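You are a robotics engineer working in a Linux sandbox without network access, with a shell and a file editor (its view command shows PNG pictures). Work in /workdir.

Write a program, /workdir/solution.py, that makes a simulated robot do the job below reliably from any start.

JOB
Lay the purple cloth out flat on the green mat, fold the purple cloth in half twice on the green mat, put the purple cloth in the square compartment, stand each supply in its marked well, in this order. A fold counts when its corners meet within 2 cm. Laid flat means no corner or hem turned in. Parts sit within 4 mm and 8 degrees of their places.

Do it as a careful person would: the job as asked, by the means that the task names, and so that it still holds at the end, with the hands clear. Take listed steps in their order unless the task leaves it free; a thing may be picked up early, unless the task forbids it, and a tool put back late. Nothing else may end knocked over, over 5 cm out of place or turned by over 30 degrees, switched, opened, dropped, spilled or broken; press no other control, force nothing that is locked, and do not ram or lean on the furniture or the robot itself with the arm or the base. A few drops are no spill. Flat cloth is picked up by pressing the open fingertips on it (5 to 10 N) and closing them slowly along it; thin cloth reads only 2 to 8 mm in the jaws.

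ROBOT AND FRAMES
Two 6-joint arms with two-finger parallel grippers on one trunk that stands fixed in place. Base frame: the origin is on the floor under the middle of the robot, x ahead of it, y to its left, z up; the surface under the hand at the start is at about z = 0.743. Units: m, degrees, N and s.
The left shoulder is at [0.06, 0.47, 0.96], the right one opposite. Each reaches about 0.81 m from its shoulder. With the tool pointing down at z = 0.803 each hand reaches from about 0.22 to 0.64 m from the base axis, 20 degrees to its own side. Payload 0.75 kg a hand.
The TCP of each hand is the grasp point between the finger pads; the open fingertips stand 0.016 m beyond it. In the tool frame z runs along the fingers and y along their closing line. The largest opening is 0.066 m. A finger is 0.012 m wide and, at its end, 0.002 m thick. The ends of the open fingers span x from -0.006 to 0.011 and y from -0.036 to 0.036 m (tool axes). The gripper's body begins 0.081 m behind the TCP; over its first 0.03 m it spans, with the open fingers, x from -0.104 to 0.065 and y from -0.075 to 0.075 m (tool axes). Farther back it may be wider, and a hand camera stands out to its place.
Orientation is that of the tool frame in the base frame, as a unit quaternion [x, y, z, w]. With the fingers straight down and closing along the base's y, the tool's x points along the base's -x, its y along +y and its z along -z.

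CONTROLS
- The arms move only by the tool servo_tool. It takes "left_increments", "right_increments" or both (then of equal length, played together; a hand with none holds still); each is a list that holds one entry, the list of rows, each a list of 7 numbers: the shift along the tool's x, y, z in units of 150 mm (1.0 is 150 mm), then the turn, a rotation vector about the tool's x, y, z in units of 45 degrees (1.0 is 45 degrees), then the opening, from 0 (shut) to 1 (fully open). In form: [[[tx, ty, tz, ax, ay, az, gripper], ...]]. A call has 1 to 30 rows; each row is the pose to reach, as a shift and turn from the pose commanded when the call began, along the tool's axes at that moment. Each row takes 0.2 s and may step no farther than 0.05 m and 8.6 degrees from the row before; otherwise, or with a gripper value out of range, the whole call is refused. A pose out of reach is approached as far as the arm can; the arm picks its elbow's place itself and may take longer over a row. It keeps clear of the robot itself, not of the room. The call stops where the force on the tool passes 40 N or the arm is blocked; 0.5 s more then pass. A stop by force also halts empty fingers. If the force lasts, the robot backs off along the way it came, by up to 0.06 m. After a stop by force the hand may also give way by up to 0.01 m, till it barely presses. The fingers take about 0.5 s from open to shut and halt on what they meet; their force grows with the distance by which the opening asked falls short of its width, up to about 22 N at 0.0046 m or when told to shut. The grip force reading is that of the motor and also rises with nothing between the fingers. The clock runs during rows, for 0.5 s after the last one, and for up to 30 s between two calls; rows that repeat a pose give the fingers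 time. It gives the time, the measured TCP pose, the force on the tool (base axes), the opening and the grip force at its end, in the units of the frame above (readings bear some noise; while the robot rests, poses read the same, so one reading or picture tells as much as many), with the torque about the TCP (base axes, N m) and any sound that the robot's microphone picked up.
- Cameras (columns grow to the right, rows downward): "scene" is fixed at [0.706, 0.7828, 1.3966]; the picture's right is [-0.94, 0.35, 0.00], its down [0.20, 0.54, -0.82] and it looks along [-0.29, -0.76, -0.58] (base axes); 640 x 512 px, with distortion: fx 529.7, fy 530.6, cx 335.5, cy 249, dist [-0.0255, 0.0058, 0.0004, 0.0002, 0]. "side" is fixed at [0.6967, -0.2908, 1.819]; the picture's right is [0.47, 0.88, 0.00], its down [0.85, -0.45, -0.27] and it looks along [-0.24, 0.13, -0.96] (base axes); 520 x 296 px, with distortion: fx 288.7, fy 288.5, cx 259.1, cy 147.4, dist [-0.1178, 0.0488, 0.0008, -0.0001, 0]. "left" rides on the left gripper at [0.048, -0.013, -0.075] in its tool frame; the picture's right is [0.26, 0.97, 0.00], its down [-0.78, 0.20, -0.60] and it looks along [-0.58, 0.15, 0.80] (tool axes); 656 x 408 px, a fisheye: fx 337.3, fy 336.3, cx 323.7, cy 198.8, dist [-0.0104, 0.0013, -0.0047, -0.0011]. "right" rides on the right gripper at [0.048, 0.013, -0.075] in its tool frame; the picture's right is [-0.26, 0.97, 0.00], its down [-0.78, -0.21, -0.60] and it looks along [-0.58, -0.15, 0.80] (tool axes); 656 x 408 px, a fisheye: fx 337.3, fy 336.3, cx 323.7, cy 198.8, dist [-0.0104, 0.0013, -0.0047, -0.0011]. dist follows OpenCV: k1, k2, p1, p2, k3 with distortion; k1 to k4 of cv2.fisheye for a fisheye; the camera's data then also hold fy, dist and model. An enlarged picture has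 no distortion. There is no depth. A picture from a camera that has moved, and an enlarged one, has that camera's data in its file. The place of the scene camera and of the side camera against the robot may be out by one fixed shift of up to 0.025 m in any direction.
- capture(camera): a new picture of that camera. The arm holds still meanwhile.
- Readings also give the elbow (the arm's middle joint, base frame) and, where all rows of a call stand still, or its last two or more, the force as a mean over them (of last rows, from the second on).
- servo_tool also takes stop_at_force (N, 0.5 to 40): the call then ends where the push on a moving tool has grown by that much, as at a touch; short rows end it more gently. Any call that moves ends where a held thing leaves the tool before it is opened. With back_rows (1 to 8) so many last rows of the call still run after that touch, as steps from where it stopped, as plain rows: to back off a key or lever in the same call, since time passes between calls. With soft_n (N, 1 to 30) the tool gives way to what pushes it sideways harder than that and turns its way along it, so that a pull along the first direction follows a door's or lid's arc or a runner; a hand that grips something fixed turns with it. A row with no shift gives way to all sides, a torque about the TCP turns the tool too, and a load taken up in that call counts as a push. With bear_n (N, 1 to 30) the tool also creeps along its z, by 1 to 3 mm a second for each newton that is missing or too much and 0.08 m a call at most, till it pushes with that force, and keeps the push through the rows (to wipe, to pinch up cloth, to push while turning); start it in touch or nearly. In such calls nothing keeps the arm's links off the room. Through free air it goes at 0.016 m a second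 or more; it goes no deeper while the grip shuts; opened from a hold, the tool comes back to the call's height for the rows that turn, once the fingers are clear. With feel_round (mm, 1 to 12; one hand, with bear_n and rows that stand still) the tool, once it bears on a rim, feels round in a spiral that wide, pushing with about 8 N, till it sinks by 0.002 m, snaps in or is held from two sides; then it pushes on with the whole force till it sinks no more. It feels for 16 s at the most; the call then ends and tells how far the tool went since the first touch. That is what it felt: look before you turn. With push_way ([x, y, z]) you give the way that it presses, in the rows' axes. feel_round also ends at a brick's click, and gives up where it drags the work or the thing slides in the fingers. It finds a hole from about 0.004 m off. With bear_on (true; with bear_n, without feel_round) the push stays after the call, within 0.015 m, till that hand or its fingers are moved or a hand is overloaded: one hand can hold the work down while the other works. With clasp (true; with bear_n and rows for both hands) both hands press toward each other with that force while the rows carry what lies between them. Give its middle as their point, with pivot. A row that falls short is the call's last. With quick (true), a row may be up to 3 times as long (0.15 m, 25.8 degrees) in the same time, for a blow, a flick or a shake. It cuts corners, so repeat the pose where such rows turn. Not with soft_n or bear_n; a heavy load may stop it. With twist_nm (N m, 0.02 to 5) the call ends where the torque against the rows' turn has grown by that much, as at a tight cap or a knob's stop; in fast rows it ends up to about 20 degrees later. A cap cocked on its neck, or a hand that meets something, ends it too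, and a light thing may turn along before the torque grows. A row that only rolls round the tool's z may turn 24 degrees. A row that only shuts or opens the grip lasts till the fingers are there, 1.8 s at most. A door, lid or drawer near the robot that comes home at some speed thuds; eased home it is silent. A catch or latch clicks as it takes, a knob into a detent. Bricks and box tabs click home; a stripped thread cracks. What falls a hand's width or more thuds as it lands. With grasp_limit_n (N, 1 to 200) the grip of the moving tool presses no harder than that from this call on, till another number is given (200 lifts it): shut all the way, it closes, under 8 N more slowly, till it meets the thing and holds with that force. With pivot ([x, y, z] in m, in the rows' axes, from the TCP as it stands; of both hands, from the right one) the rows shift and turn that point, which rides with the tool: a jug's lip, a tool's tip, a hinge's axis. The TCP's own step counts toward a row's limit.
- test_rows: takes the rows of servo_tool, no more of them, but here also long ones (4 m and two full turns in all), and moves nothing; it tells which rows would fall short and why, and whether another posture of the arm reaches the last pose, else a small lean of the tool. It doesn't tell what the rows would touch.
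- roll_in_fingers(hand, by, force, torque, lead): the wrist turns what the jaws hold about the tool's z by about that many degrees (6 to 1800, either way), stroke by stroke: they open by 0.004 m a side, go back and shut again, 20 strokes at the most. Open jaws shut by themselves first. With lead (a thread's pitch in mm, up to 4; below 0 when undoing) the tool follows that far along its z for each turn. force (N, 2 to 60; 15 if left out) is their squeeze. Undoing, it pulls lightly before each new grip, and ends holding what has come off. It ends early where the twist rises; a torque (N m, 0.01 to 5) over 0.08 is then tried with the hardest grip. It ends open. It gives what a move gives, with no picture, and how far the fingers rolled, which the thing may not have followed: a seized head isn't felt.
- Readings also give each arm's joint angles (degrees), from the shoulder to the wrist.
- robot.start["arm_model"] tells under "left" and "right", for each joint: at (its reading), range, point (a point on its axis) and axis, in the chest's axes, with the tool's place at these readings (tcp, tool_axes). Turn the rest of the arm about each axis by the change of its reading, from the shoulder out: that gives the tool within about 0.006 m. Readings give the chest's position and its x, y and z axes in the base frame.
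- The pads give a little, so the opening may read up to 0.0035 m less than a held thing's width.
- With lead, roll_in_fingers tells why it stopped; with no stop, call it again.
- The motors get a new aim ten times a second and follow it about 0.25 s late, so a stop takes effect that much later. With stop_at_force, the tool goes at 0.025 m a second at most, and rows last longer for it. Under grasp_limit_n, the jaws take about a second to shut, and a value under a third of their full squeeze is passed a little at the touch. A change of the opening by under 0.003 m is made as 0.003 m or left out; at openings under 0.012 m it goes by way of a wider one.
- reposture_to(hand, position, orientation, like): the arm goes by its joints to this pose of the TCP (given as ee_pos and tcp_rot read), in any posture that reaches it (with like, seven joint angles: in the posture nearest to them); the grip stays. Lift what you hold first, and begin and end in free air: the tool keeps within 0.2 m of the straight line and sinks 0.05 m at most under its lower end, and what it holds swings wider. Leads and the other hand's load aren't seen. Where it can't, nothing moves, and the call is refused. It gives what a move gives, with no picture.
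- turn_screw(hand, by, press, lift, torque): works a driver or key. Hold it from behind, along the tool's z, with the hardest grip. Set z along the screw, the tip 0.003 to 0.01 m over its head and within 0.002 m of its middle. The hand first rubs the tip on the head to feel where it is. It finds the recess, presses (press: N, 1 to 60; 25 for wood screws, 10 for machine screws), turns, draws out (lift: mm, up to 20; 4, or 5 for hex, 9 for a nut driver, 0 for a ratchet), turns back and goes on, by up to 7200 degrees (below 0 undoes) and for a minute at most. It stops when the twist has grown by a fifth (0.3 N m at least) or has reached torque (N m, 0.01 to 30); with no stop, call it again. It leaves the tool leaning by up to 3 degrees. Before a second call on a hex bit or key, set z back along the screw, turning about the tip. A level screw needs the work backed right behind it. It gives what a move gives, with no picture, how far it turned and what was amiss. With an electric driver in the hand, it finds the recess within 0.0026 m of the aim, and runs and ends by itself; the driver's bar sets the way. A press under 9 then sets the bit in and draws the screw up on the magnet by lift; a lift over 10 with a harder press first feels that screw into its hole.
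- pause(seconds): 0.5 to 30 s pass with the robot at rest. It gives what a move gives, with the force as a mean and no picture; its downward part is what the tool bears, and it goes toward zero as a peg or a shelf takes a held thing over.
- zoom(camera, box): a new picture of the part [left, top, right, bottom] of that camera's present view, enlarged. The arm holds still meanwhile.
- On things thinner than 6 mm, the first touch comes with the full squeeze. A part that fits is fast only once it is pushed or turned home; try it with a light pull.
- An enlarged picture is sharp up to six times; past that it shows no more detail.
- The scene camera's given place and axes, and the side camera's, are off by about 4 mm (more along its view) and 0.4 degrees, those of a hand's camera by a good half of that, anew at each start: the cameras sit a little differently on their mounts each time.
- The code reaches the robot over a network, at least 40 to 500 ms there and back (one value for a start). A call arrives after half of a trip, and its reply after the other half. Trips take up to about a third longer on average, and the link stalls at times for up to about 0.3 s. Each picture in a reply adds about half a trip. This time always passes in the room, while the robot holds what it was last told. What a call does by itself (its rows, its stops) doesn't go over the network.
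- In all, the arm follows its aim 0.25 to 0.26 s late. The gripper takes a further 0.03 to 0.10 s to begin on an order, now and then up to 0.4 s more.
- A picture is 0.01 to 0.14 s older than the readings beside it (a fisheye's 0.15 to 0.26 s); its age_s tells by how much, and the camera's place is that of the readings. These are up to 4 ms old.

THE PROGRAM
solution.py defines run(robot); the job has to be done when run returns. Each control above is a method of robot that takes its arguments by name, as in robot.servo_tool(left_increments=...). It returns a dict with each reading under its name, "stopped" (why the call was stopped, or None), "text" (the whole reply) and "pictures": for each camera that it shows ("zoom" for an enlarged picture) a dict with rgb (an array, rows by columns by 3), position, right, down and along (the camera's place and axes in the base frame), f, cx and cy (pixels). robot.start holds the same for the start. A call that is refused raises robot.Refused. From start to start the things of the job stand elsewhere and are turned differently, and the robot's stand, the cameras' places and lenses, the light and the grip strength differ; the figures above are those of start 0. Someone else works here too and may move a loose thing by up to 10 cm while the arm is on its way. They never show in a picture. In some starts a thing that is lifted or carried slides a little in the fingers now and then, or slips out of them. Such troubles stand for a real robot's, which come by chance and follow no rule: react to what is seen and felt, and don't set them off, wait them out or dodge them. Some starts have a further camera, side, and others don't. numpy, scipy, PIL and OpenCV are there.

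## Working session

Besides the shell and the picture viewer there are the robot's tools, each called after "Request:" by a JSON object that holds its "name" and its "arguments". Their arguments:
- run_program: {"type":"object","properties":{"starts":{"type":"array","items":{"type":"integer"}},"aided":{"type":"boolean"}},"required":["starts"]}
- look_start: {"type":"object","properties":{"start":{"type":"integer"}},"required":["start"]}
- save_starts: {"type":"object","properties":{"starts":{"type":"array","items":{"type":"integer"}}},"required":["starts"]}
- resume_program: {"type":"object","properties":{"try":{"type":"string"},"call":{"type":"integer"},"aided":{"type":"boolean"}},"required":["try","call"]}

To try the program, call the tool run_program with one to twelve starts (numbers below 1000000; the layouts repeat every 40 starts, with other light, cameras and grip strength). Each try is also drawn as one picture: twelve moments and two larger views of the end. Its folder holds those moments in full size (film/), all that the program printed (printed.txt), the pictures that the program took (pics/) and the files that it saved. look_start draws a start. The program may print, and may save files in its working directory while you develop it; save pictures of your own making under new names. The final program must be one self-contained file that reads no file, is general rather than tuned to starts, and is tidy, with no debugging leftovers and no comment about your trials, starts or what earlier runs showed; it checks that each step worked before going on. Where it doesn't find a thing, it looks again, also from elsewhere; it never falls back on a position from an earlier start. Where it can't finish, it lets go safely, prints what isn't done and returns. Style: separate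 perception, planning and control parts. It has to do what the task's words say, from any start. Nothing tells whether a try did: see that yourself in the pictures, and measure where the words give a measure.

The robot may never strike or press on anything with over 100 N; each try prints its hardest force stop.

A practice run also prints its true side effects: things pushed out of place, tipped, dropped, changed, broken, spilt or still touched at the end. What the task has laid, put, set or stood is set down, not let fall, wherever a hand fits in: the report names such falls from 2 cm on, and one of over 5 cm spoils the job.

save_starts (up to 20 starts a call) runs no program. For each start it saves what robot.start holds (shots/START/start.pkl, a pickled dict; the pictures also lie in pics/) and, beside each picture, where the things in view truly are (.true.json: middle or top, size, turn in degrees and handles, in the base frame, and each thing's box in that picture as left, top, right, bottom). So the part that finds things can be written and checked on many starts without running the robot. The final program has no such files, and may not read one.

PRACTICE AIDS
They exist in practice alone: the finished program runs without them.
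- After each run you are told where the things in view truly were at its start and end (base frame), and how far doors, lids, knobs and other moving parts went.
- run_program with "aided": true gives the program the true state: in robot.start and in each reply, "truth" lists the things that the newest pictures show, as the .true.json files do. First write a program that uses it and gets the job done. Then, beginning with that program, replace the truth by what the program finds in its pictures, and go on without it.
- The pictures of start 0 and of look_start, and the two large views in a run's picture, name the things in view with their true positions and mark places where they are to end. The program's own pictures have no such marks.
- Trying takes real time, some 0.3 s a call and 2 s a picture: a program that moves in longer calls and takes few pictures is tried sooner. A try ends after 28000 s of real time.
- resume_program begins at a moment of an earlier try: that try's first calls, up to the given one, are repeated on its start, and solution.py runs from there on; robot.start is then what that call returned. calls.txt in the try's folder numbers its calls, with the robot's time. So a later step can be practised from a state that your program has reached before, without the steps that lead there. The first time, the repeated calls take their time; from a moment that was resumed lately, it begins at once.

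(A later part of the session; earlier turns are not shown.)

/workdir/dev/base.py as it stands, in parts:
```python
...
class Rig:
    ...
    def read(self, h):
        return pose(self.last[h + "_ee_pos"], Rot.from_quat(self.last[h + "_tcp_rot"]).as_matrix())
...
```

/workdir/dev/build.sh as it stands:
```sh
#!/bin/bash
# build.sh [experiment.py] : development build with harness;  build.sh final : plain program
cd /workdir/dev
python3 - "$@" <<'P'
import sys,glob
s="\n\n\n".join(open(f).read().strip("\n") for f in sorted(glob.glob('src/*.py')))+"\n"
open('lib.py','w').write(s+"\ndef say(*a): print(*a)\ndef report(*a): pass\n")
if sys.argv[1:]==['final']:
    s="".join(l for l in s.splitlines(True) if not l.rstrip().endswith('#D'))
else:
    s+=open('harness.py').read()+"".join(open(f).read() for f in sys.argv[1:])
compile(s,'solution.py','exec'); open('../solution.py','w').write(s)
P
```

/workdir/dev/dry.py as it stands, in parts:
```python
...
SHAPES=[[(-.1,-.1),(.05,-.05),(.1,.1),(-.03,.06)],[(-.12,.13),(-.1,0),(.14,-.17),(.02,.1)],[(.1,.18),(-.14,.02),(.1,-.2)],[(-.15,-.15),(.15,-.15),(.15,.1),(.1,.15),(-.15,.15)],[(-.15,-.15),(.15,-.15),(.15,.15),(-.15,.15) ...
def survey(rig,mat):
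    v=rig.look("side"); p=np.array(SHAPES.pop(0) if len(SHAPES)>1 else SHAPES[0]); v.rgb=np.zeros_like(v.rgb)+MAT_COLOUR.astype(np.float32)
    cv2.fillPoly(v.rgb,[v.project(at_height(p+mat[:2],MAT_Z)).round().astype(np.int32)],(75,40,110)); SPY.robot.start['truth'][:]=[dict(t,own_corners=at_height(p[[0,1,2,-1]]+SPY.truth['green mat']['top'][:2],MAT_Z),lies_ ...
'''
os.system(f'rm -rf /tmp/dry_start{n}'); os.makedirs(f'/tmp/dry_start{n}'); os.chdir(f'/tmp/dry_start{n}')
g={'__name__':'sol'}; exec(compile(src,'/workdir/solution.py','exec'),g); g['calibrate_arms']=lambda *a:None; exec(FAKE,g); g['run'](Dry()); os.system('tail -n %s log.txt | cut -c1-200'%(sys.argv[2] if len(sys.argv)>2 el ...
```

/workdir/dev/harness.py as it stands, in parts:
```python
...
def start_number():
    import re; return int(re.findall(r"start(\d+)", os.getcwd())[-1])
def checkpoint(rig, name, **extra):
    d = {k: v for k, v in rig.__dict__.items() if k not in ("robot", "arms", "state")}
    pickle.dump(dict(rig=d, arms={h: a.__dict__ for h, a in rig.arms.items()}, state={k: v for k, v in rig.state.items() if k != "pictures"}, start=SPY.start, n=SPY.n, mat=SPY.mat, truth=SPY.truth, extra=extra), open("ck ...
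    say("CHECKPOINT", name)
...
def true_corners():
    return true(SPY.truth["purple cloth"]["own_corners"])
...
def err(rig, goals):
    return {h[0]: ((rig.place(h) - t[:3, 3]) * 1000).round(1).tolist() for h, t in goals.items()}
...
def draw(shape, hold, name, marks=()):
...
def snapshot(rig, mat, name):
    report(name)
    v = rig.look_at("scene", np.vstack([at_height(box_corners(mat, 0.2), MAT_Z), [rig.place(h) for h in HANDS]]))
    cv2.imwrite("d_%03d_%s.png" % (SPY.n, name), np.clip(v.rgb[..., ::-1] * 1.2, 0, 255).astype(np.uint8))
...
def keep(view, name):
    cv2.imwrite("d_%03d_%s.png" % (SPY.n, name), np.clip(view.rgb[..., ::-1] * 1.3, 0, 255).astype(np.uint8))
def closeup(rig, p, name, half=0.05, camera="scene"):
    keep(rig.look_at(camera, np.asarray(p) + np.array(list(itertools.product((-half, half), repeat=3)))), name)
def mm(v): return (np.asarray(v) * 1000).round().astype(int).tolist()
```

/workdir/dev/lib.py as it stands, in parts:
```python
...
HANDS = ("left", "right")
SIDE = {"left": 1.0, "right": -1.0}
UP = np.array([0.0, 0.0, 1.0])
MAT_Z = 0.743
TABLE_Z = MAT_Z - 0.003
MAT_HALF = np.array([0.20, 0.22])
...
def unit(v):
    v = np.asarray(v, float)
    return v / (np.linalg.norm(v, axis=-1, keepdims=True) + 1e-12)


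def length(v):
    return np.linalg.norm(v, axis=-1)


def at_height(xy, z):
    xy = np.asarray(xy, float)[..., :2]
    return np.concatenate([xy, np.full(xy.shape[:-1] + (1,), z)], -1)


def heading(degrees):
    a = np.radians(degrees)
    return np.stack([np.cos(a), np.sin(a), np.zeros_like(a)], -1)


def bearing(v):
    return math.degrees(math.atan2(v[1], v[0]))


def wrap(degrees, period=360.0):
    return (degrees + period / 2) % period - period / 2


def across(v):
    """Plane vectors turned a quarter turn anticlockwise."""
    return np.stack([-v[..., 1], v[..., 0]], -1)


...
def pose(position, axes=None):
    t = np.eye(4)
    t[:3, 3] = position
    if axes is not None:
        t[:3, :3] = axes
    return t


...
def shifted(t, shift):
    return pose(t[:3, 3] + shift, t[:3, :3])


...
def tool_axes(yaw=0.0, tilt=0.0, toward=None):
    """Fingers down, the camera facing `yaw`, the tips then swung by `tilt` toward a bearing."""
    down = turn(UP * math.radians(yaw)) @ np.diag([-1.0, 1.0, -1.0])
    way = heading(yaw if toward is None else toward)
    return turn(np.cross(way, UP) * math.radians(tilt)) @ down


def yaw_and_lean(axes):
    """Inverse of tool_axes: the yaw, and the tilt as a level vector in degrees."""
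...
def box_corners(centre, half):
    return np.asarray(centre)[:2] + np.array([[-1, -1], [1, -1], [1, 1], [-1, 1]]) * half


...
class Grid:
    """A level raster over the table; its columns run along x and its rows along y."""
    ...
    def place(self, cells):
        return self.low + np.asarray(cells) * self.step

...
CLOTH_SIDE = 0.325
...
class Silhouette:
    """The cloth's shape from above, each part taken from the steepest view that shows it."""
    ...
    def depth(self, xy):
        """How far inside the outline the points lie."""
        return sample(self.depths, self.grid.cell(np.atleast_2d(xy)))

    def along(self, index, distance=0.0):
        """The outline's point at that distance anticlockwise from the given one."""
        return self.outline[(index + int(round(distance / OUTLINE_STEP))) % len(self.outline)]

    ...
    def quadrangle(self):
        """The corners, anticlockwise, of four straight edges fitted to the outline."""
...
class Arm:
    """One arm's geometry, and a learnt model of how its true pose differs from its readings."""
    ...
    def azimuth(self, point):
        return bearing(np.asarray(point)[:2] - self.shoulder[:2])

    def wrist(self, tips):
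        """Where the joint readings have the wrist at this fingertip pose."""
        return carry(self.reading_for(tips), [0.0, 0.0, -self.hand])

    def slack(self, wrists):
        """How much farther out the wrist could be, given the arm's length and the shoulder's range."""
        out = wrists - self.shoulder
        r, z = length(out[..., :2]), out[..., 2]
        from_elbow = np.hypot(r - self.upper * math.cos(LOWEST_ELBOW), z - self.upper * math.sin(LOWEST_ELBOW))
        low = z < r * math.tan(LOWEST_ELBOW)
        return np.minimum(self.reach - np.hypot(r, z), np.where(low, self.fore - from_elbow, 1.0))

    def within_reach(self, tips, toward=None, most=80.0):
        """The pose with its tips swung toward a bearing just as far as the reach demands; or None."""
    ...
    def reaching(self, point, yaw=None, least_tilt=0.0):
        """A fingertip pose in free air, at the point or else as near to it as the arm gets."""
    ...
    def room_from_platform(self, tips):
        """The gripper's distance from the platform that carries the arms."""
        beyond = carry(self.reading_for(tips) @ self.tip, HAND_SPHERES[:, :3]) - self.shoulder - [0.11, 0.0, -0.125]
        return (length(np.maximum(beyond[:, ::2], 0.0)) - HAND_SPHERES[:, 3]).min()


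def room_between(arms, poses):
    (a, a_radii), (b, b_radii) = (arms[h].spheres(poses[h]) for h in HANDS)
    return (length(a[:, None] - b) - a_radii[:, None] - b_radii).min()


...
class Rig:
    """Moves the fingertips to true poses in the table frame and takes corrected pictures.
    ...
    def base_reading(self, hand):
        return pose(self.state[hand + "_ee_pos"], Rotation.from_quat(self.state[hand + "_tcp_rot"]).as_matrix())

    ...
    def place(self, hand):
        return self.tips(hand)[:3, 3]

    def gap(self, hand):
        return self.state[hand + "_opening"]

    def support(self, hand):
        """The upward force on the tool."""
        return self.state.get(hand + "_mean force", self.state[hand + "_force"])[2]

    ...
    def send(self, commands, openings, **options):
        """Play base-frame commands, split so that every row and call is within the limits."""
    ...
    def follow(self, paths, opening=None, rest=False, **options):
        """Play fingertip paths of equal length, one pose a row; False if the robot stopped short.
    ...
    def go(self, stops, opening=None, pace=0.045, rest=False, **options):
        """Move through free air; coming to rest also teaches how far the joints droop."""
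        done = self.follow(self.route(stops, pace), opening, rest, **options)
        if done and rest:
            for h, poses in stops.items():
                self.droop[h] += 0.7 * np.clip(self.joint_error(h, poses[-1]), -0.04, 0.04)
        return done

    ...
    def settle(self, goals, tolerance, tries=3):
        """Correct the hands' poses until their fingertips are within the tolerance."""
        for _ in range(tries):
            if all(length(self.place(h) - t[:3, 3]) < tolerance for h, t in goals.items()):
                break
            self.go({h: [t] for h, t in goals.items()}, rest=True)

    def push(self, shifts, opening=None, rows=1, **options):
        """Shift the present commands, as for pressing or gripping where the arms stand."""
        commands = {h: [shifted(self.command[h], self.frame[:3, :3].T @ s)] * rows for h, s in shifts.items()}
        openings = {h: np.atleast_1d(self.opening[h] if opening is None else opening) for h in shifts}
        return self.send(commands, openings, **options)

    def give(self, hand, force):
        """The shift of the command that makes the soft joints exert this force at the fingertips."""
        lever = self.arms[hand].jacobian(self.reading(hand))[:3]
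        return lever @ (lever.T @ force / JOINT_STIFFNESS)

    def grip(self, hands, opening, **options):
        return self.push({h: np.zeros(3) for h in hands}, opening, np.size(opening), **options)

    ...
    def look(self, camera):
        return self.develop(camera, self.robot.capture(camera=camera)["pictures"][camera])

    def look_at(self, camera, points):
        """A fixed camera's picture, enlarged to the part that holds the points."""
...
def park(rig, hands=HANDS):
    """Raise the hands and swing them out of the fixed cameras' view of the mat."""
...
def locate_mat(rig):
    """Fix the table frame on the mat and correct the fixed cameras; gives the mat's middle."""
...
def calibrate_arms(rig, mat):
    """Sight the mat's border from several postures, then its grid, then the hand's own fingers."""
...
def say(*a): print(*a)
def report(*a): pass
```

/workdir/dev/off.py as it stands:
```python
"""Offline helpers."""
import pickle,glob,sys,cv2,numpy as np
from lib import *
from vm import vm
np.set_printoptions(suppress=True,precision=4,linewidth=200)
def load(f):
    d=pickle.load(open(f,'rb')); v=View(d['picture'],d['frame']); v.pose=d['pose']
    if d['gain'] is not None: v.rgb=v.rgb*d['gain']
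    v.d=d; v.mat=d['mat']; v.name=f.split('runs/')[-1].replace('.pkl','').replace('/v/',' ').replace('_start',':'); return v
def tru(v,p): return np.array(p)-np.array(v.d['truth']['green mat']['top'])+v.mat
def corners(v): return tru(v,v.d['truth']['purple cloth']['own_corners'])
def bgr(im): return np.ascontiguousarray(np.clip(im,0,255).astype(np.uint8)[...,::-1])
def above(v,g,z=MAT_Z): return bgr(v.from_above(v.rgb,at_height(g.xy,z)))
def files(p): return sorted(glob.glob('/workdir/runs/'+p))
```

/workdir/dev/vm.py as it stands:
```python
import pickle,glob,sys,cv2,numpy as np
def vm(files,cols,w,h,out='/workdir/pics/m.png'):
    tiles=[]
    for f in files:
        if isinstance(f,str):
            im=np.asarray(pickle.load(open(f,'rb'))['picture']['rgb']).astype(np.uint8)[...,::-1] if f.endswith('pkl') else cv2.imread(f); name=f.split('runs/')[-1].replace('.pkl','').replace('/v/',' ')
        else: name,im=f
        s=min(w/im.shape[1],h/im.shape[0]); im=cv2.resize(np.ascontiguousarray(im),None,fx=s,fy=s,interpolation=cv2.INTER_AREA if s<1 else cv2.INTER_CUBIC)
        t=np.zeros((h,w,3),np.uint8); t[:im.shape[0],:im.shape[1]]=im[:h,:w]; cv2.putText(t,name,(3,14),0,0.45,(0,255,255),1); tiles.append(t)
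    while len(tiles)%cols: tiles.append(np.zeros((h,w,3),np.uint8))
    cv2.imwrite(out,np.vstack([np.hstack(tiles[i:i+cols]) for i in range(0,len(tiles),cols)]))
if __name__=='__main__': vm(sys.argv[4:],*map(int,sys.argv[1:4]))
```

```bash
cd /workdir/dev; cat > src/50_cloth_plan.py <<'E'
# ======================================================================================
# Planning: holds on the cloth and the ways to lay it
# ======================================================================================
# A hold is a dict from hand to fingertip pose.

PINCH_OPENING = 0.044
HAND_ROOM = 0.02
PLATFORM_ROOM = 0.03
HANG_RANGE = (0.22, 0.72)


def work_centre(mat):
    """The place on the mat for the open cloth that both arms reach best."""
    return np.array([np.clip(0.46, mat[0] - 0.025, mat[0] + 0.025), mat[1] + 0.01, MAT_Z])


def middle_of(hold):
    return np.mean([tips[:3, 3] for tips in hold.values()], 0)


def line_of(hold):
    """From the right hand's fingertips to the left hand's."""
    return at_height(hold["left"][:3, 3] - hold["right"][:3, 3], 0.0)


def moved(hold, shift):
    return {h: shifted(tips, shift) for h, tips in hold.items()}


def widened(hold, extra):
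    return {h: shifted(tips, SIDE[h] * unit(line_of(hold)) * extra / 2) for h, tips in hold.items()}


def reachable(arms, hold):
    """The poses in free air, each swung outward if the reach demands it."""
    swung = {h: arms[h].within_reach(tips, most=70.0) for h, tips in hold.items()}
    return {h: arms[h].reaching(tips[:3, 3], yaw_and_lean(tips[:3, :3])[0]) if swung[h] is None else swung[h]
            for h, tips in hold.items()}


def level_pose(arm, point, yaw, least_tilt=0.0):
    """A pose with both fingertips at the point's height that the arm reaches, clear of its platform; or None."""
    outward = arm.azimuth(point)
    for tilt in np.arange(least_tilt, 42.1, 8.0):
        tips = pose(point, tool_axes(yaw, tilt, wrap(yaw, 180.0)))
        tips = arm.within_reach(tips, outward + wrap(yaw - outward, 180.0), 42.0 - tilt)
        if tips is None or arm.room_from_platform(tips) > PLATFORM_ROOM:
            return tips
        tips = pose(point, tool_axes(yaw, -tilt, wrap(yaw, 180.0)))
        if arm.slack(arm.wrist(tips)) > 0 and arm.room_from_platform(tips) > PLATFORM_ROOM:
            return tips
    return None


def closing_along(arm, point, way, least_tilt=0.0):
    """A level pose whose jaws close as nearly along `way` as the arm allows; or None."""
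    outward = arm.azimuth(point)
    for skew in (0, 8, -8, 16, -16, 24, -24, 34, -34, 45, -45):
        tips = level_pose(arm, point, outward + wrap(bearing(way) + 90 + skew - outward, 180.0), least_tilt)
        if tips is not None:
            return tips
    return None


def pinch_options(arm, shape, spot, closing, bite):
    """(cost, pose) for pinches as near to the spot as gets enough cloth between the jaws, best first.

    `closing` is the bearing along which the jaws should rather close, and `bite` the mean distance
    from the outline of the cloth between them.
    """
    places = Grid(spot, 0.05, 0.002).xy.reshape(-1, 2)
    options = []
    for yaw in closing + np.arange(0.0, 360.0, 15.0):
        roll = abs(wrap(yaw - arm.azimuth(spot)))
        if roll > 115:
            continue
        jaws = np.outer(np.linspace(-0.5, 0.5, 11), heading(yaw + 90)[:2]) * PINCH_OPENING
        caught = np.clip(shape.depth(places[:, None] + jaws), 0.0, 1.5 * bite).mean(1)
        centre = places[(length(places - spot) + 30 * np.maximum(bite - caught, 0.0)).argmin()]
        tips = level_pose(arm, at_height(centre, MAT_Z), yaw)
        if tips is not None:
            tilt = length(yaw_and_lean(tips[:3, :3])[1])
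            options.append((abs(wrap(yaw + 90 - closing, 180.0)) / 60 + (tilt / 35) ** 2 + roll / 400, tips))
    return sorted(options, key=lambda option: option[0])


def single_hold(arms, shape, spot, bite, hands=HANDS):
    """The better hand's pinch at a spot; or None."""
    options = [(cost, h, tips) for h in hands
               for cost, tips in pinch_options(arms[h], shape, spot, bearing(shape.centre - spot) + 90, bite)[:1]]
    if not options:
        return None
    _, hand, tips = min(options, key=lambda option: option[0] - 2 * SIDE[option[1]] * spot[1])
    return {hand: tips}


def double_hold(arms, shape, spots, bite):
    """Pinches at two spots, closing across the line between them, with the hands clear of each other; or None."""
    spots = sorted(spots, key=lambda spot: -spot[1])
    closing = bearing(spots[0] - spots[1]) + 90
    options = [pinch_options(arms[h], shape, spot, closing, bite) for h, spot in zip(HANDS, spots)]
    for pair in sorted(itertools.product(*options), key=lambda pair: pair[0][0] + pair[1][0]):
        hold = {h: tips for h, (_, tips) in zip(HANDS, pair)}
        if room_between(arms, hold) > HAND_ROOM + 0.01:
            return hold
    return None


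def likely_hems(shape):
    """(log odds, spots) that two pointed places of the outline are the ends of one hem, the likeliest first."""
    angles, found = shape.angles(0.016), []
    for pair in itertools.combinations(shape.tips(), 2):
        spots = shape.outline[list(pair)]
        chord, normal = length(spots[1] - spots[0]) / CLOTH_SIDE, across(unit(spots[1] - spots[0]))
        bulge = min(np.abs((shape.stretch(*ends) - spots[0]) @ normal).max() for ends in (pair, pair[::-1]))
        blunt = np.maximum(angles[list(pair)] - 95, 0).sum()
        found.append((24 * abs((shape.centre - spots[0]) @ normal) - 5 * bulge - 0.038 * blunt - 0.7
                      - 4 * max(0.93 - chord, 0) - 28 * max(chord - 1.02, 0.5 - chord, 0), spots))
    return sorted(found, key=lambda hem: -hem[0])


def farthest_pair(shape):
    """Indices of the outline's two points farthest apart, the one nearer to the robot first."""
    apart = length(shape.outline[:, None] - shape.outline)
    return sorted(np.unravel_index(apart.argmax(), apart.shape), key=lambda k: shape.outline[k, 0])


def squared_up(arms, hold, middle, share=1.0):
    """The hold moved to a new middle, and turned by that share toward lying along y."""
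    line, poses = line_of(hold), {}
    swing = share * wrap(90 - bearing(line))
    for h, tips in hold.items():
        point = middle + SIDE[h] * heading(bearing(line) + swing) * length(line) / 2
        outward = arms[h].azimuth(point)
        roll = wrap(yaw_and_lean(tips[:3, :3])[0] - outward) + swing
        poses[h] = pose(point, tool_axes(np.clip(outward + np.clip(roll, -100, 100), -110, 110)))
    return poses


def draping(end, way, drop, run):
    """Holds that draw cloth, hanging `drop` long, over the table along `way` and down to the end poses."""
    knee = 0.82 * drop
    return [moved(end, UP * height - way * back)
            for back, height in ((run, drop + 0.025), (run - 0.02, drop), (min(knee + 0.02, run - 0.05), knee),
                                 (0.04, 0.035), (0.0, 0.0))]
E
cat > src/75_cloth_moves.py <<'E'
# ======================================================================================
# Control: handling the cloth
# ======================================================================================

EMPTY_GAP = 0.0007
PRESS_FORCE = 11.0
TAUT_FORCE = 3.5


def survey(rig, mat):
    """The cloth's silhouette on the mat, with the hands parked."""
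    region = at_height(box_corners(mat, MAT_HALF + 0.04), MAT_Z)
    return Silhouette([rig.look_at(camera, region) for camera in rig.fixed], mat)


def holding(rig, hands):
    return all(rig.gap(h) > EMPTY_GAP for h in hands)


def travel(rig, holds, **options):
    """Pass through a list of holds in free air."""
    holds = [reachable(rig.arms, hold) for hold in holds]
    return rig.go({h: [hold[h] for hold in holds] for h in holds[0]}, **options)


def touch(rig, hold, force):
    """From just above the poses, press the fingertips on the table."""
    if not rig.follow({h: [shifted(t, UP * 0.004), shifted(t, rig.give(h, -UP * force / 2))] for h, t in hold.items()}):
        return False
    say("touch", err(rig, hold), [rig.support(h) for h in hold])  #D
    for _ in range(2):
        lack = {h: force - rig.support(h) for h in hold if abs(force - rig.support(h)) > 2.5}
        if lack and not rig.push({h: rig.give(h, -UP * 0.7 * np.clip(f, -6, 8)) for h, f in lack.items()}):
            return False
    say("  force", [rig.support(h) for h in hold], "level", [round(rig.tips(h)[2, 1] * 57.3, 1) for h in hold])  #D
    return True


def press(rig, hold, opening, force=PRESS_FORCE):
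    """Come down on the poses from above and press the fingertips on the table."""
    hover = moved(hold, UP * 0.014)
    if not travel(rig, [moved(hold, UP * 0.08), hover], opening=opening, rest=True):
        return False
    rig.settle(reachable(rig.arms, hover), 0.003, 2)
    return touch(rig, hold, force)


def shut_on_cloth(rig, hands):
    """Shut the pressing fingertips slowly, take the load off them and lift them a little."""
    def rows(hand):
        ease = rig.give(hand, UP * PRESS_FORCE)
        shifts = [UP * 0.0006 * (k % 2) for k in range(8)] + [ease * share for share in (0.15, 0.3, 0.5, 0.7)]
        return [shifted(rig.command[hand], s) for s in shifts + [0.7 * ease + UP * z for z in (0.008, 0.018, 0.03)]]

    for _ in range(2):
        if rig.send({h: rows(h) for h in hands}, {h: [0.0] for h in hands}, grasp_limit_n=30):
            break
        if max(rig.place(h)[2] for h in hands) > MAT_Z + 0.012:
            break
        rig.push({h: rig.give(h, -UP * PRESS_FORCE / 2) for h in hands})


def pinch(rig, hold, opening=PINCH_OPENING):
    """Pinch up the cloth at the poses; True if each hand has some."""
    if not press(rig, hold, opening):
        return False
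    shut_on_cloth(rig, hold)
    say("pinched", [(rig.gap(h), round(yaw_and_lean(t[:3, :3])[0]), round(length(yaw_and_lean(t[:3, :3])[1]))) for h, t in hold.items()])  #D
    return holding(rig, hold)


def unpinch(rig, hold, outward=None, opening=PINCH_OPENING + 0.006, force=4.0):
    """Set the fingertips down and open them along the table, so that the cloth between them lies flat again.

    With `outward` ways, the finger on the other side stays where it is.
    """
    touch(rig, hold, force)
    widths, commands = np.linspace(0, opening, 7)[1:], {}
    for h, tips in hold.items():
        slide = tips[:3, 1] * (np.clip(3 * tips[:3, 1] @ outward[h], -1, 1) if outward else 0.0)
        slide = rig.frame[:3, :3].T @ at_height(slide, 0.0)
        commands[h] = [shifted(rig.command[h], slide * (0.003 + w / 2) + UP * 0.0006 * (k % 2))
                       for k, w in enumerate(widths)]
    rig.send(commands, {h: widths for h in hold})


def put_back(rig, hold):
    """Give up a hold where it was taken."""
    if max(rig.opening[h] for h in hold) < 0.001:
        unpinch(rig, hold)
    park(rig, hold)


def tension(rig):
    line = unit(rig.base_reading("left")[:3, 3] - rig.base_reading("right")[:3, 3])
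    return line @ np.subtract(rig.state["right_force"], rig.state["left_force"]) / 2


def stretch(rig, hold, widest):
    """Draw the hands apart until the cloth between them is just taut; gives the width gained."""
    extra = 0.0
    while tension(rig) < TAUT_FORCE and length(line_of(hold)) + extra < widest and holding(rig, hold):
        extra += 0.016
        travel(rig, [widened(hold, extra)])
    say("  taut", round(length(line_of(hold)) + extra, 3), round(tension(rig), 1), [rig.gap(h) for h in hold])  #D
    return extra - np.clip(0.002 * (tension(rig) - 1.5), 0.0, 0.02)


def trail(rig, hand, mat):
    """Let the cloth hang from one hand, then draw it along the mat so that its lowest corner trails."""
    arm, side = rig.arms[hand], SIDE[hand]
    near, far = max(mat[0] - 0.17, 0.27), min(mat[0] + 0.19, 0.65)
    places = [at_height(rig.place(hand), max(rig.place(hand)[2] - MAT_Z, 0.10)), at_height(mat, 0.44),
              [near, mat[1] - 0.19 * side, 0.46], [near + 0.05, mat[1] + 0.02 * side, 0.30],
              [far - 0.02, mat[1] + 0.18 * side, 0.035], [far, mat[1] + 0.19 * side, 0.008]]
    poses = [arm.reaching(np.add(place, UP * MAT_Z)) for place in places]
    rig.go({hand: poses})
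    wipe_off(rig, {hand: poses[-1]}, {hand: heading(30 * side)})
    park(rig, [hand])


def wipe_off(rig, hold, outward, opening=0.03):
    """Open the jaws while moving on just above the table, so that the cloth in them is laid outward."""
    holds = [reachable(rig.arms, {h: shifted(t, outward[h] * d) for h, t in hold.items()})
             for d in (0.004, 0.01, 0.018, 0.028, 0.04)]
    rig.follow({h: [step[h] for step in holds] for h in hold}, np.array([0.0, 0.4, 0.6, 0.8, 1.0]) * opening)


def hang_out(rig, hold, away, mat, least_width, widest):
    """Let the cloth hang taut between the hands and draw it down on the mat, toward +x or -x; gives the end hold."""
    drop = CLOTH_SIDE - 0.03
    last = work_centre(mat) + [-CLOTH_SIDE / 2 + 0.028, 0.0, 0.008]
    if away > 0:
        last[0] = min(mat[0] + 0.20, 0.64)
    run = abs(np.clip(last[0] - away * (drop + 0.11), *HANG_RANGE) - last[0])
    way = heading(90 - 90 * away)
    start, first = middle_of(hold) + UP * 0.08, last - way * run + UP * (drop + 0.04)
    extra = max(least_width - length(line_of(hold)), 0.0)
    rise = [widened(squared_up(rig.arms, hold, start + share * (first - start), share), share * extra)
            for share in (0.5, 1.0)]
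    travel(rig, [moved(hold, UP * 0.08)] + rise)
    end = moved(widened(rise[-1], stretch(rig, rise[-1], widest)), last - first)
    travel(rig, draping(end, way, drop, run))
    end = reachable(rig.arms, end)
    say("laid", err(rig, end), away, round(tension(rig), 1), [rig.gap(h) for h in hold])  #D
    return end


def spread(rig, hold, body, mat):
    """Spread the cloth from two pinches, the same side up."""
    away = 1.0 if (body - middle_of(hold)[:2]) @ across(line_of(hold)[:2]) > 0 else -1.0
    end = hang_out(rig, hold, away, mat, 0.22, 0.40)
    wipe_off(rig, end, {h: unit([away, 0.4 * SIDE[h], 0.0]) for h in HANDS})
    park(rig)


def fetch_heap(rig, mat, bite):
    centre = mat + [0.08, 0.35, 0.0]
    shape = Silhouette([rig.look_at(camera, at_height(box_corners(centre, 0.22), MAT_Z)) for camera in rig.fixed], centre, z=MAT_Z)
    tips = shape.tips()
    spot = shape.outline[max(tips, key=lambda k: length(shape.outline[k] - shape.centre) - shape.angles(0.02)[k] / 2000 - 0.3 * (shape.outline[k, 1] - shape.centre[1]))]
    hold = moved(single_hold(rig.arms, shape, spot, bite, ["left"]), UP * (TABLE_Z - MAT_Z))
    draw(shape, hold, "heap")  #D
    if pinch(rig, hold):
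        rig.go({"left": [rig.arms["left"].reaching(at_height(shape.centre + [0.02, -0.05], MAT_Z + 0.42))]})
        trail(rig, "left", mat)
        return True
    put_back(rig, hold)


def open_up(rig, mat):
    last_move, last_area, misses = "trail", 0.0, 0
    for count in range(12):
        shape = survey(rig, mat)
        report("%d after %s: area %.2f" % (count, last_move, shape.area / CLOTH_SIDE ** 2))  #D
        if shape.area > 0.8 * CLOTH_SIDE ** 2:
            draw(shape, {}, "flat")  #D
            return shape
        stuck = last_move == "hem" and shape.area < min(last_area * 1.1, 0.65 * CLOTH_SIDE ** 2)
        last_area, bite = shape.area, 0.008 + 0.002 * (misses % 4)
        pairs = [("hem", spots) for odds, spots in likely_hems(shape) if odds > -0.3 and not stuck]
        near, far = farthest_pair(shape)
        if last_move != "skew" and length(shape.outline[near] - shape.outline[far]) > 1.08 * CLOTH_SIDE:
            pairs += [("skew", [shape.along(far), shape.along(near, d)]) for d in (0.07, -0.07)]
        pairs += [("hem", spots) for odds, spots in likely_hems(shape)[:1] if odds > -1.0 and last_move == "skew"]
        holds = itertools.chain(((move, double_hold(rig.arms, shape, spots, bite)) for move, spots in pairs),
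                                (("trail", single_hold(rig.arms, shape, shape.outline[k], bite)) for k in (near, far)))
        move, hold = next(((m, h) for m, h in holds if h), (None, None))
        draw(shape, hold, move)  #D
        if not pinch(rig, hold):
            put_back(rig, hold)
            misses += 1
            last_move = "miss"
            continue
        last_move, misses = move, 0
        if move == "trail":
            trail(rig, *hold, mat)
        else:
            spread(rig, hold, shape.centre, mat)
E
./build.sh; cat > t2.py <<'E'
from off import *
st=pickle.load(open('../shots/0/start.pkl','rb')); chest=pose(st["chest position"], np.array(st["chest axes"]).T)
arms={h:Arm(st['arm_model'][h],chest) for h in HANDS}
for x0 in (0.34,0.37):
  for y in (-0.03,-0.06,-0.09,-0.12,-0.15):
    for lt in (24,34,42):
        hold={'left':closing_along(arms['left'],np.array([x0+0.014,y,MAT_Z]),[0,1],lt),'right':closing_along(arms['right'],np.array([x0+0.15,y,MAT_Z]),[0,1])}
        if any(t is None for t in hold.values()): print(x0,y,lt,None); continue
        print(x0,y,lt,[(round(yaw_and_lean(t[:3,:3])[0]),round(length(yaw_and_lean(t[:3,:3])[1]))) for t in hold.values()],[round(room_between(arms,reachable(arms,k))*1000) for k in draping(hold,heading(-90),0.14,0.22)],round(arms['left'].room_from_platform(hold['left'])*1000))
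E
python3 t2.py
```

```text
0.34 -0.03 24 [(0, 24), (0, 11)] [16, 0, -13, -10, 4] 73
0.34 -0.03 34 [(0, 34), (0, 11)] [25, 15, 10, 15, 28] 57
0.34 -0.03 42 [(0, 42), (0, 11)] [27, 25, 25, 36, 45] 35
0.34 -0.06 24 [(0, 24), (0, 2)] [5, -2, 0, 9, 14] 73
0.34 -0.06 34 [(0, 34), (0, 2)] [23, 19, 24, 32, 38] 57
0.34 -0.06 42 [(0, 42), (0, 2)] [39, 37, 41, 50, 57] 35
0.34 -0.09 24 [(-8, 24), (0, 0)] [-1, -2, 6, 14, 18] 73
0.34 -0.09 34 [(-8, 34), (0, 0)] [23, 23, 29, 38, 42] 58
0.34 -0.09 42 [(-8, 42), (0, 0)] [41, 42, 49, 57, 60] 36
0.34 -0.12 24 [(-16, 40), (0, 0)] [38, 41, 45, 55, 55] 44
0.34 -0.12 34 [(-16, 40), (0, 0)] [38, 41, 45, 55, 55] 44
0.34 -0.12 42 [(-16, 42), (0, 0)] [42, 46, 49, 60, 60] 39
0.34 -0.15 24 [(-34, 38), (0, 0)] [35, 39, 41, 49, 49] 57
0.34 -0.15 34 [(-34, 38), (0, 0)] [35, 39, 41, 49, 49] 57
0.34 -0.15 42 [(-34, 42), (0, 0)] [44, 49, 49, 57, 57] 52
0.37 -0.03 24 [(0, 24), (0, 20)] [30, 22, -19, -35, -22] 103
0.37 -0.03 34 [(0, 34), (0, 20)] [41, 35, 0, -10, 3] 85
0.37 -0.03 42 [(0, 42), (0, 20)] [46, 40, 9, 9, 23] 57
0.37 -0.06 24 [(0, 24), (0, 10)] [6, -7, -13, -9, 5] 103
0.37 -0.06 34 [(0, 34), (0, 10)] [18, 10, 6, 16, 28] 85
0.37 -0.06 42 [(0, 42), (0, 10)] [23, 23, 21, 37, 46] 57
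0.37 -0.09 24 [(-8, 35), (0, 3)] [19, 17, 21, 34, 40] 83
0.37 -0.09 34 [(-8, 34), (0, 3)] [17, 15, 19, 31, 37] 85
0.37 -0.09 42 [(-8, 42), (0, 3)] [34, 33, 37, 49, 56] 58
0.37 -0.12 24 [(-24, 35), (0, 0)] [22, 23, 30, 40, 45] 88
0.37 -0.12 34 [(-24, 35), (0, 0)] [22, 23, 30, 40, 45] 88
0.37 -0.12 42 [(-24, 42), (0, 0)] [37, 39, 46, 55, 59] 67
0.37 -0.15 24 [(-45, 37), (0, 0)] [27, 31, 37, 47, 47] 90
0.37 -0.15 34 [(-45, 37), (0, 0)] [27, 31, 37, 47, 47] 90
0.37 -0.15 42 [(-45, 42), (0, 0)] [36, 39, 46, 55, 55] 84
```

```bash
cd /workdir/dev; cat > e5.py <<'E'
def corner_frame(cs, h, near=True):
    k = int((cs[:, 1] * SIDE[h] + (-1 if near else 1) * cs[:, 0]).argmax())
    a, b = (unit(at_height(cs[j % 4] - cs[k], 0)) for j in (k + 1, k - 1))
    if abs(a[0]) < abs(b[0]): a, b = b, a
    return k, at_height(cs[k], MAT_Z), a, b
KINDS = {"xout": ("x", 0.028), "x": ("x", 0.050), "dout": ("d", 0.039), "diag": ("d", 0.058), "yout": ("y", 0.028), "y": ("y", 0.050), "xs": ("x", 0.017), "ds": ("d", 0.027), "ys": ("y", 0.017)}
def corner_hold(rig, cs, kind, near=True):
    hold, out = {}, {}; axis, bite = KINDS[kind]
    for h in HANDS:
        k, c, ex, ey = corner_frame(cs, h, near); w = {"x": ex, "y": ey, "d": unit(ex + ey)}[axis]
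        hold[h] = closing_along(rig.arms[h], c + w * (bite - PINCH_OPENING / 2) + 0.014 * {"x": ey, "y": ex, "d": 0}[axis], w); out[h] = -w
    return (hold, out) if all(t is not None for t in hold.values()) else (None, None)
def picture(rig, mat, name, centre=None):
    centre = mat if centre is None else centre
    shape = Silhouette([rig.look_at("side", at_height(box_corners(centre, MAT_HALF + 0.04), MAT_Z))], centre); draw(shape, {}, name); report(name); return shape
def slide(rig, hold, shift, force=4.0):
    if press(rig, hold, 0.0, force):
        rig.send({h: [shifted(rig.command[h], shift[h] * s) for s in np.linspace(0, 1, 7)[1:]] for h in hold}, {h: [0.0] for h in hold})
        say("slid", [rig.state[h + "_force"] for h in hold])
    park(rig, hold)
def spread_of(cs): return mm(length(cs[:, None, :2] - cs[:, :2]).max())
def hang_fold(rig, hold, end, way, opening, run=0.23, name=""):
    if not pinch(rig, hold, opening):
        say("RES pinchfail", name); put_back(rig, hold); return False
    drop = CLOTH_SIDE / 2 - opening / 2
    if len(hold) == 2: hold = widened(hold, 0.003)
    legs = draping(end, way, drop, run)
    travel(rig, [moved(hold, UP * 0.05), moved(hold, UP * (drop + 0.025)), legs[0]], pace=0.03); snapshot(rig, SPY.mat, name + "_hang")
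    travel(rig, legs[1:], pace=0.025); say("laid", err(rig, end), [rig.gap(h) for h in hold])
    wipe_off(rig, reachable(rig.arms, end), {h: way for h in hold}, 0.022); park(rig, hold); return True
def experiment(robot):
    rig = Rig(robot); park(rig); mat = SPY.mat = locate_mat(rig); calibrate_arms(rig, mat); park(rig)
    fetch_heap(rig, mat, 0.008) or fetch_heap(rig, mat, 0.011)
    shape = open_up(rig, mat)
    if shape is None: return
    n = start_number(); S = CLOTH_SIDE; names = list(KINDS)
    for cycle in range(4):
        if time.time() - _T0 > 1300 and cycle: break
        cs = shape.quadrangle(); spots = [shape.outline[length(shape.outline - corner_frame(cs, h)[1][:2]).argmin()] for h in HANDS]
        hold = double_hold(rig.arms, shape, spots, 0.009)
        if not pinch(rig, hold): put_back(rig, hold); shape = picture(rig, mat, "miss"); continue
        end = hang_out(rig, hold, 1.0, mat, 0.22, 0.34); wipe_off(rig, end, {h: unit([1, 0.4 * SIDE[h], 0.0]) for h in HANDS}); park(rig)
        shape = picture(rig, mat, "R")
        kind = names[(3 * n + cycle + n // 3) % 9]; release = "wipe" if kind.endswith("s") else "iron"
        hold, out = corner_hold(rig, true_corners(), kind); ks = {h: corner_frame(true_corners(), h)[0] for h in HANDS}
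        if hold is None or room_between(rig.arms, hold) < 0.03: continue
        ok = pinch(rig, hold); got = [(rig.gap(h), mm(true_corners()[ks[h]] - rig.place(h))) for h in HANDS]
        if not ok:
            say("RES pinchfail", kind, got); put_back(rig, hold); shape = picture(rig, mat, "miss"); continue
        end = hang_out(rig, hold, -1.0, mat, 0.2, 0.34)
        for h in HANDS: keep(rig.look(h), "H_" + kind)
        if release == "iron": unpinch(rig, moved(end, -UP * 0.008), out)
        else: wipe_off(rig, end, out, 0.016)
        park(rig); shape = picture(rig, mat, "S_" + kind); cs = true_corners()
        short = lambda cs: [mm(S * 2 ** 0.5 - length(cs[ks[h]] - cs[ks[h] - 2])) for h in HANDS]
        say("RES", kind, got, "short", short(cs), SPY.truth["purple cloth"]["lies_open"])
        if SPY.truth["purple cloth"]["lies_open"] < 0.75:
            shape = open_up(rig, mat)
            if shape is None: return
            continue
        q = shape.quadrangle(); hold = {}
        for h in HANDS:
            k, c, ex, ey = corner_frame(q, h, False); hold[h] = rig.arms[h].reaching(c + 0.02 * (ex + ey))
        slide(rig, hold, {h: np.array([0.045, 0.004 * SIDE[h], 0]) for h in HANDS}); shape = picture(rig, mat, "D_" + kind)
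        say("RES drag", mm((true_corners() - cs)[:, 0]), "short", short(true_corners()), SPY.truth["purple cloth"]["lies_open"])
        checkpoint(rig, "flat%d" % cycle)
        if cycle >= 1 and SPY.truth["purple cloth"]["lies_open"] >= 0.97: break
    q = shape.quadrangle(); hold = {}
    for h in HANDS:
        k, c, ex, ey = corner_frame(q, h); hold[h] = closing_along(rig.arms[h], (c + corner_frame(q, h, False)[1]) / 2 + 0.015 * ey, ex)
    tilt = (0, 25)[n % 2]; w = length(line_of(hold)) + 0.003
    end = {h: pose([0.365, -0.07 + SIDE[h] * w / 2, MAT_Z + 0.010], tool_axes(-90 * SIDE[h], tilt, 0)) for h in HANDS}
    if not (hang_fold(rig, hold, end, heading(180), 0.046, name="F1") or hang_fold(rig, hold, end, heading(180), 0.056, name="F1")): return
    shape = picture(rig, mat, "F1_t%d" % tilt); checkpoint(rig, "fold1"); cs = true_corners(); cs = cs[cs[:, 1].argsort()]; say("RES fold1", mm(cs[0] - cs[1]), mm(cs[2] - cs[3]))
    q = shape.quadrangle(); a, b = (sum(corner_frame(q, h, near)[1] for h in HANDS) / 2 for near in (True, False)); d = unit(b - a); w = np.cross(UP, d)
    if n % 3:
        hold = {"left": closing_along(rig.arms["left"], a + 0.016 * d, w, 38), "right": closing_along(rig.arms["right"], b - 0.02 * d, w)}
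        if any(t is None for t in hold.values()) or room_between(rig.arms, hold) < 0.015: say("no room"); n = 0
    if n % 3 == 0: hold = {"right": closing_along(rig.arms["right"], (a + b) / 2, w)}
    end = moved(hold, UP * 0.012 - w * 0.01)
    if not (hang_fold(rig, hold, end, -w, 0.056, 0.21, "F2") or hang_fold(rig, hold, end, -w, 0.064, 0.21, "F2")): return
    shape = picture(rig, mat, "F2_%d" % len(hold)); checkpoint(rig, "fold2"); say("RES fold2", len(hold), spread_of(true_corners())); closeup(rig, at_height(shape.centre, MAT_Z), "F2c", 0.09)
    q = shape.quadrangle(); a, b = (corner_frame(q, "right", near)[1] for near in (True, False)); w = np.cross(UP, unit(b - a))
    hold = {"right": closing_along(rig.arms["right"], (a + b) / 2 + w * 0.012, w)}
    if not pinch(rig, hold, 0.05): say("RES pinchfail carry"); put_back(rig, hold); return
    box = np.array([mat[0] + 0.027, -0.395 + mat[1] + 0.04, MAT_Z]); p = hold["right"][:3, 3]; z = (0.05, 0.08)[start_number() // 2 % 2]
    legs = [{"right": pose(at_height(xy, MAT_Z + hz), tool_axes())} for xy, hz in ((p + [0, -0.02, 0], z), ([box[0], -0.24], z), (box + [0, -0.04, 0], z), (box + [0, -0.07, 0], 0.016))]
    travel(rig, legs[:2], pace=0.025); closeup(rig, rig.place("right"), "carry", 0.12); travel(rig, legs[2:], pace=0.025); rig.grip(["right"], 0.035); park(rig, ["right"])
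    picture(rig, mat, "box", box); say("RES box", z, spread_of(true_corners()))
E
./build.sh e5.py; sed -i 's/SHAPES.pop(0) if len(SHAPES)>1 else SHAPES\[0\]/SHAPES.pop(0) if len(SHAPES)>1 else SHAPES[0]/' dry.py; python3 - <<'E'
s=open('dry.py').read()
s=s.replace("return Silhouette([v],mat)\n'''","return Silhouette([v],mat)\ndef picture(rig,mat,name,centre=None):\n    if name.startswith('F1'): SHAPES[:]=[np.array([(.34,-.23),(.5,-.23),(.5,.09),(.34,.09)])-mat[:2]]\n    if name.startswith('F2'): SHAPES[:]=[np.array([(.34,-.1),(.5,-.1),(.5,.06),(.34,.06)])-mat[:2]]\n    return survey(rig,mat)\n'''")
open('dry.py','w').write(s)
E
for n in 0 5 1; do python3 dry.py $n 5; done
```

```text
[#187 301s r4] touch {'r': [-4.9, -5.1, -12.5]} [0.0]
[#189 303s r4]   force [0.0] level [np.float64(-0.6)]
[#190 307s r4] pinched [(0.002, 1, 0)]
[#197 316s r4] RES box 0.05 226
[#197 316s r4] END
OVERREACH left 0.611 t 178.00000000000009 [0.69 0.13 0.74]
OVERREACH right 0.617 t 178.00000000000009 [ 0.69 -0.16  0.74]
OVERREACH left 0.611 t 179.8000000000001 [0.36 0.51 1.02]
OVERREACH right 0.617 t 179.8000000000001 [ 0.36 -0.51  1.02]
OVERREACH left 0.611 t 247.30000000000032 [0.69 0.13 0.74]
OVERREACH right 0.617 t 247.30000000000032 [ 0.69 -0.16  0.74]
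OVERREACH left 0.611 t 249.10000000000034 [0.36 0.51 1.02]
OVERREACH right 0.617 t 249.10000000000034 [ 0.36 -0.51  1.02]
[#177 294s r4] touch {'r': [-4.9, -5.1, -12.5]} [0.3]
[#179 295s r4]   force [0.3] level [np.float64(-0.7)]
[#180 299s r4] pinched [(0.002, -1, 0)]
[#187 307s r5] RES box 0.05 226
[#187 307s r5] END
OVERREACH left 0.619 t 174.6 [0.55 0.09 0.75]
OVERREACH left 0.619 t 176.4 [0.36 0.51 1.03]
OVERREACH left 0.619 t 236.5000000000001 [0.55 0.09 0.75]
OVERREACH left 0.619 t 238.30000000000013 [0.36 0.51 1.03]
[#189 310s r4] touch {'r': [-4.9, -5.1, -12.5]} [0.4]
[#191 312s r4]   force [0.4] level [np.float64(-0.7)]
[#192 315s r4] pinched [(0.002, -1, 0)]
[#199 324s r4] RES box 0.05 226
[#199 324s r4] END
OVERREACH left 0.617 t 185.20000000000013 [0.61 0.08 0.74]
OVERREACH right 0.616 t 185.20000000000013 [ 0.61 -0.2   0.75]
OVERREACH left 0.617 t 187.00000000000014 [0.36 0.51 1.02]
OVERREACH right 0.616 t 187.00000000000014 [ 0.36 -0.51  1.02]
OVERREACH left 0.617 t 253.30000000000035 [0.61 0.08 0.74]
OVERREACH right 0.616 t 253.30000000000035 [ 0.61 -0.2   0.75]
OVERREACH left 0.617 t 255.10000000000036 [0.36 0.51 1.02]
OVERREACH right 0.616 t 255.10000000000036 [ 0.36 -0.51  1.02]
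```

```bash
cd /workdir/dev; sed -i 's/hold\[h\] = rig.arms\[h\].reaching(c + 0.02 \* (ex + ey))/hold[h] = shifted(rig.arms[h].reaching(c + 0.02 * (ex + ey) + [0.05, 0, 0]), [-0.05, 0, 0])/' e5.py; sed -i 's/round(rig.tips(h)\[2, 1\] \* 57.3, 1)/round(float(rig.tips(h)[2, 1]) * 57.3, 1)/' src/75_cloth_moves.py; ./build.sh e5.py; for n in 0 5; do python3 dry.py $n 1; done
```

```text
[#197 315s r4] END
[#187 307s r5] END
```

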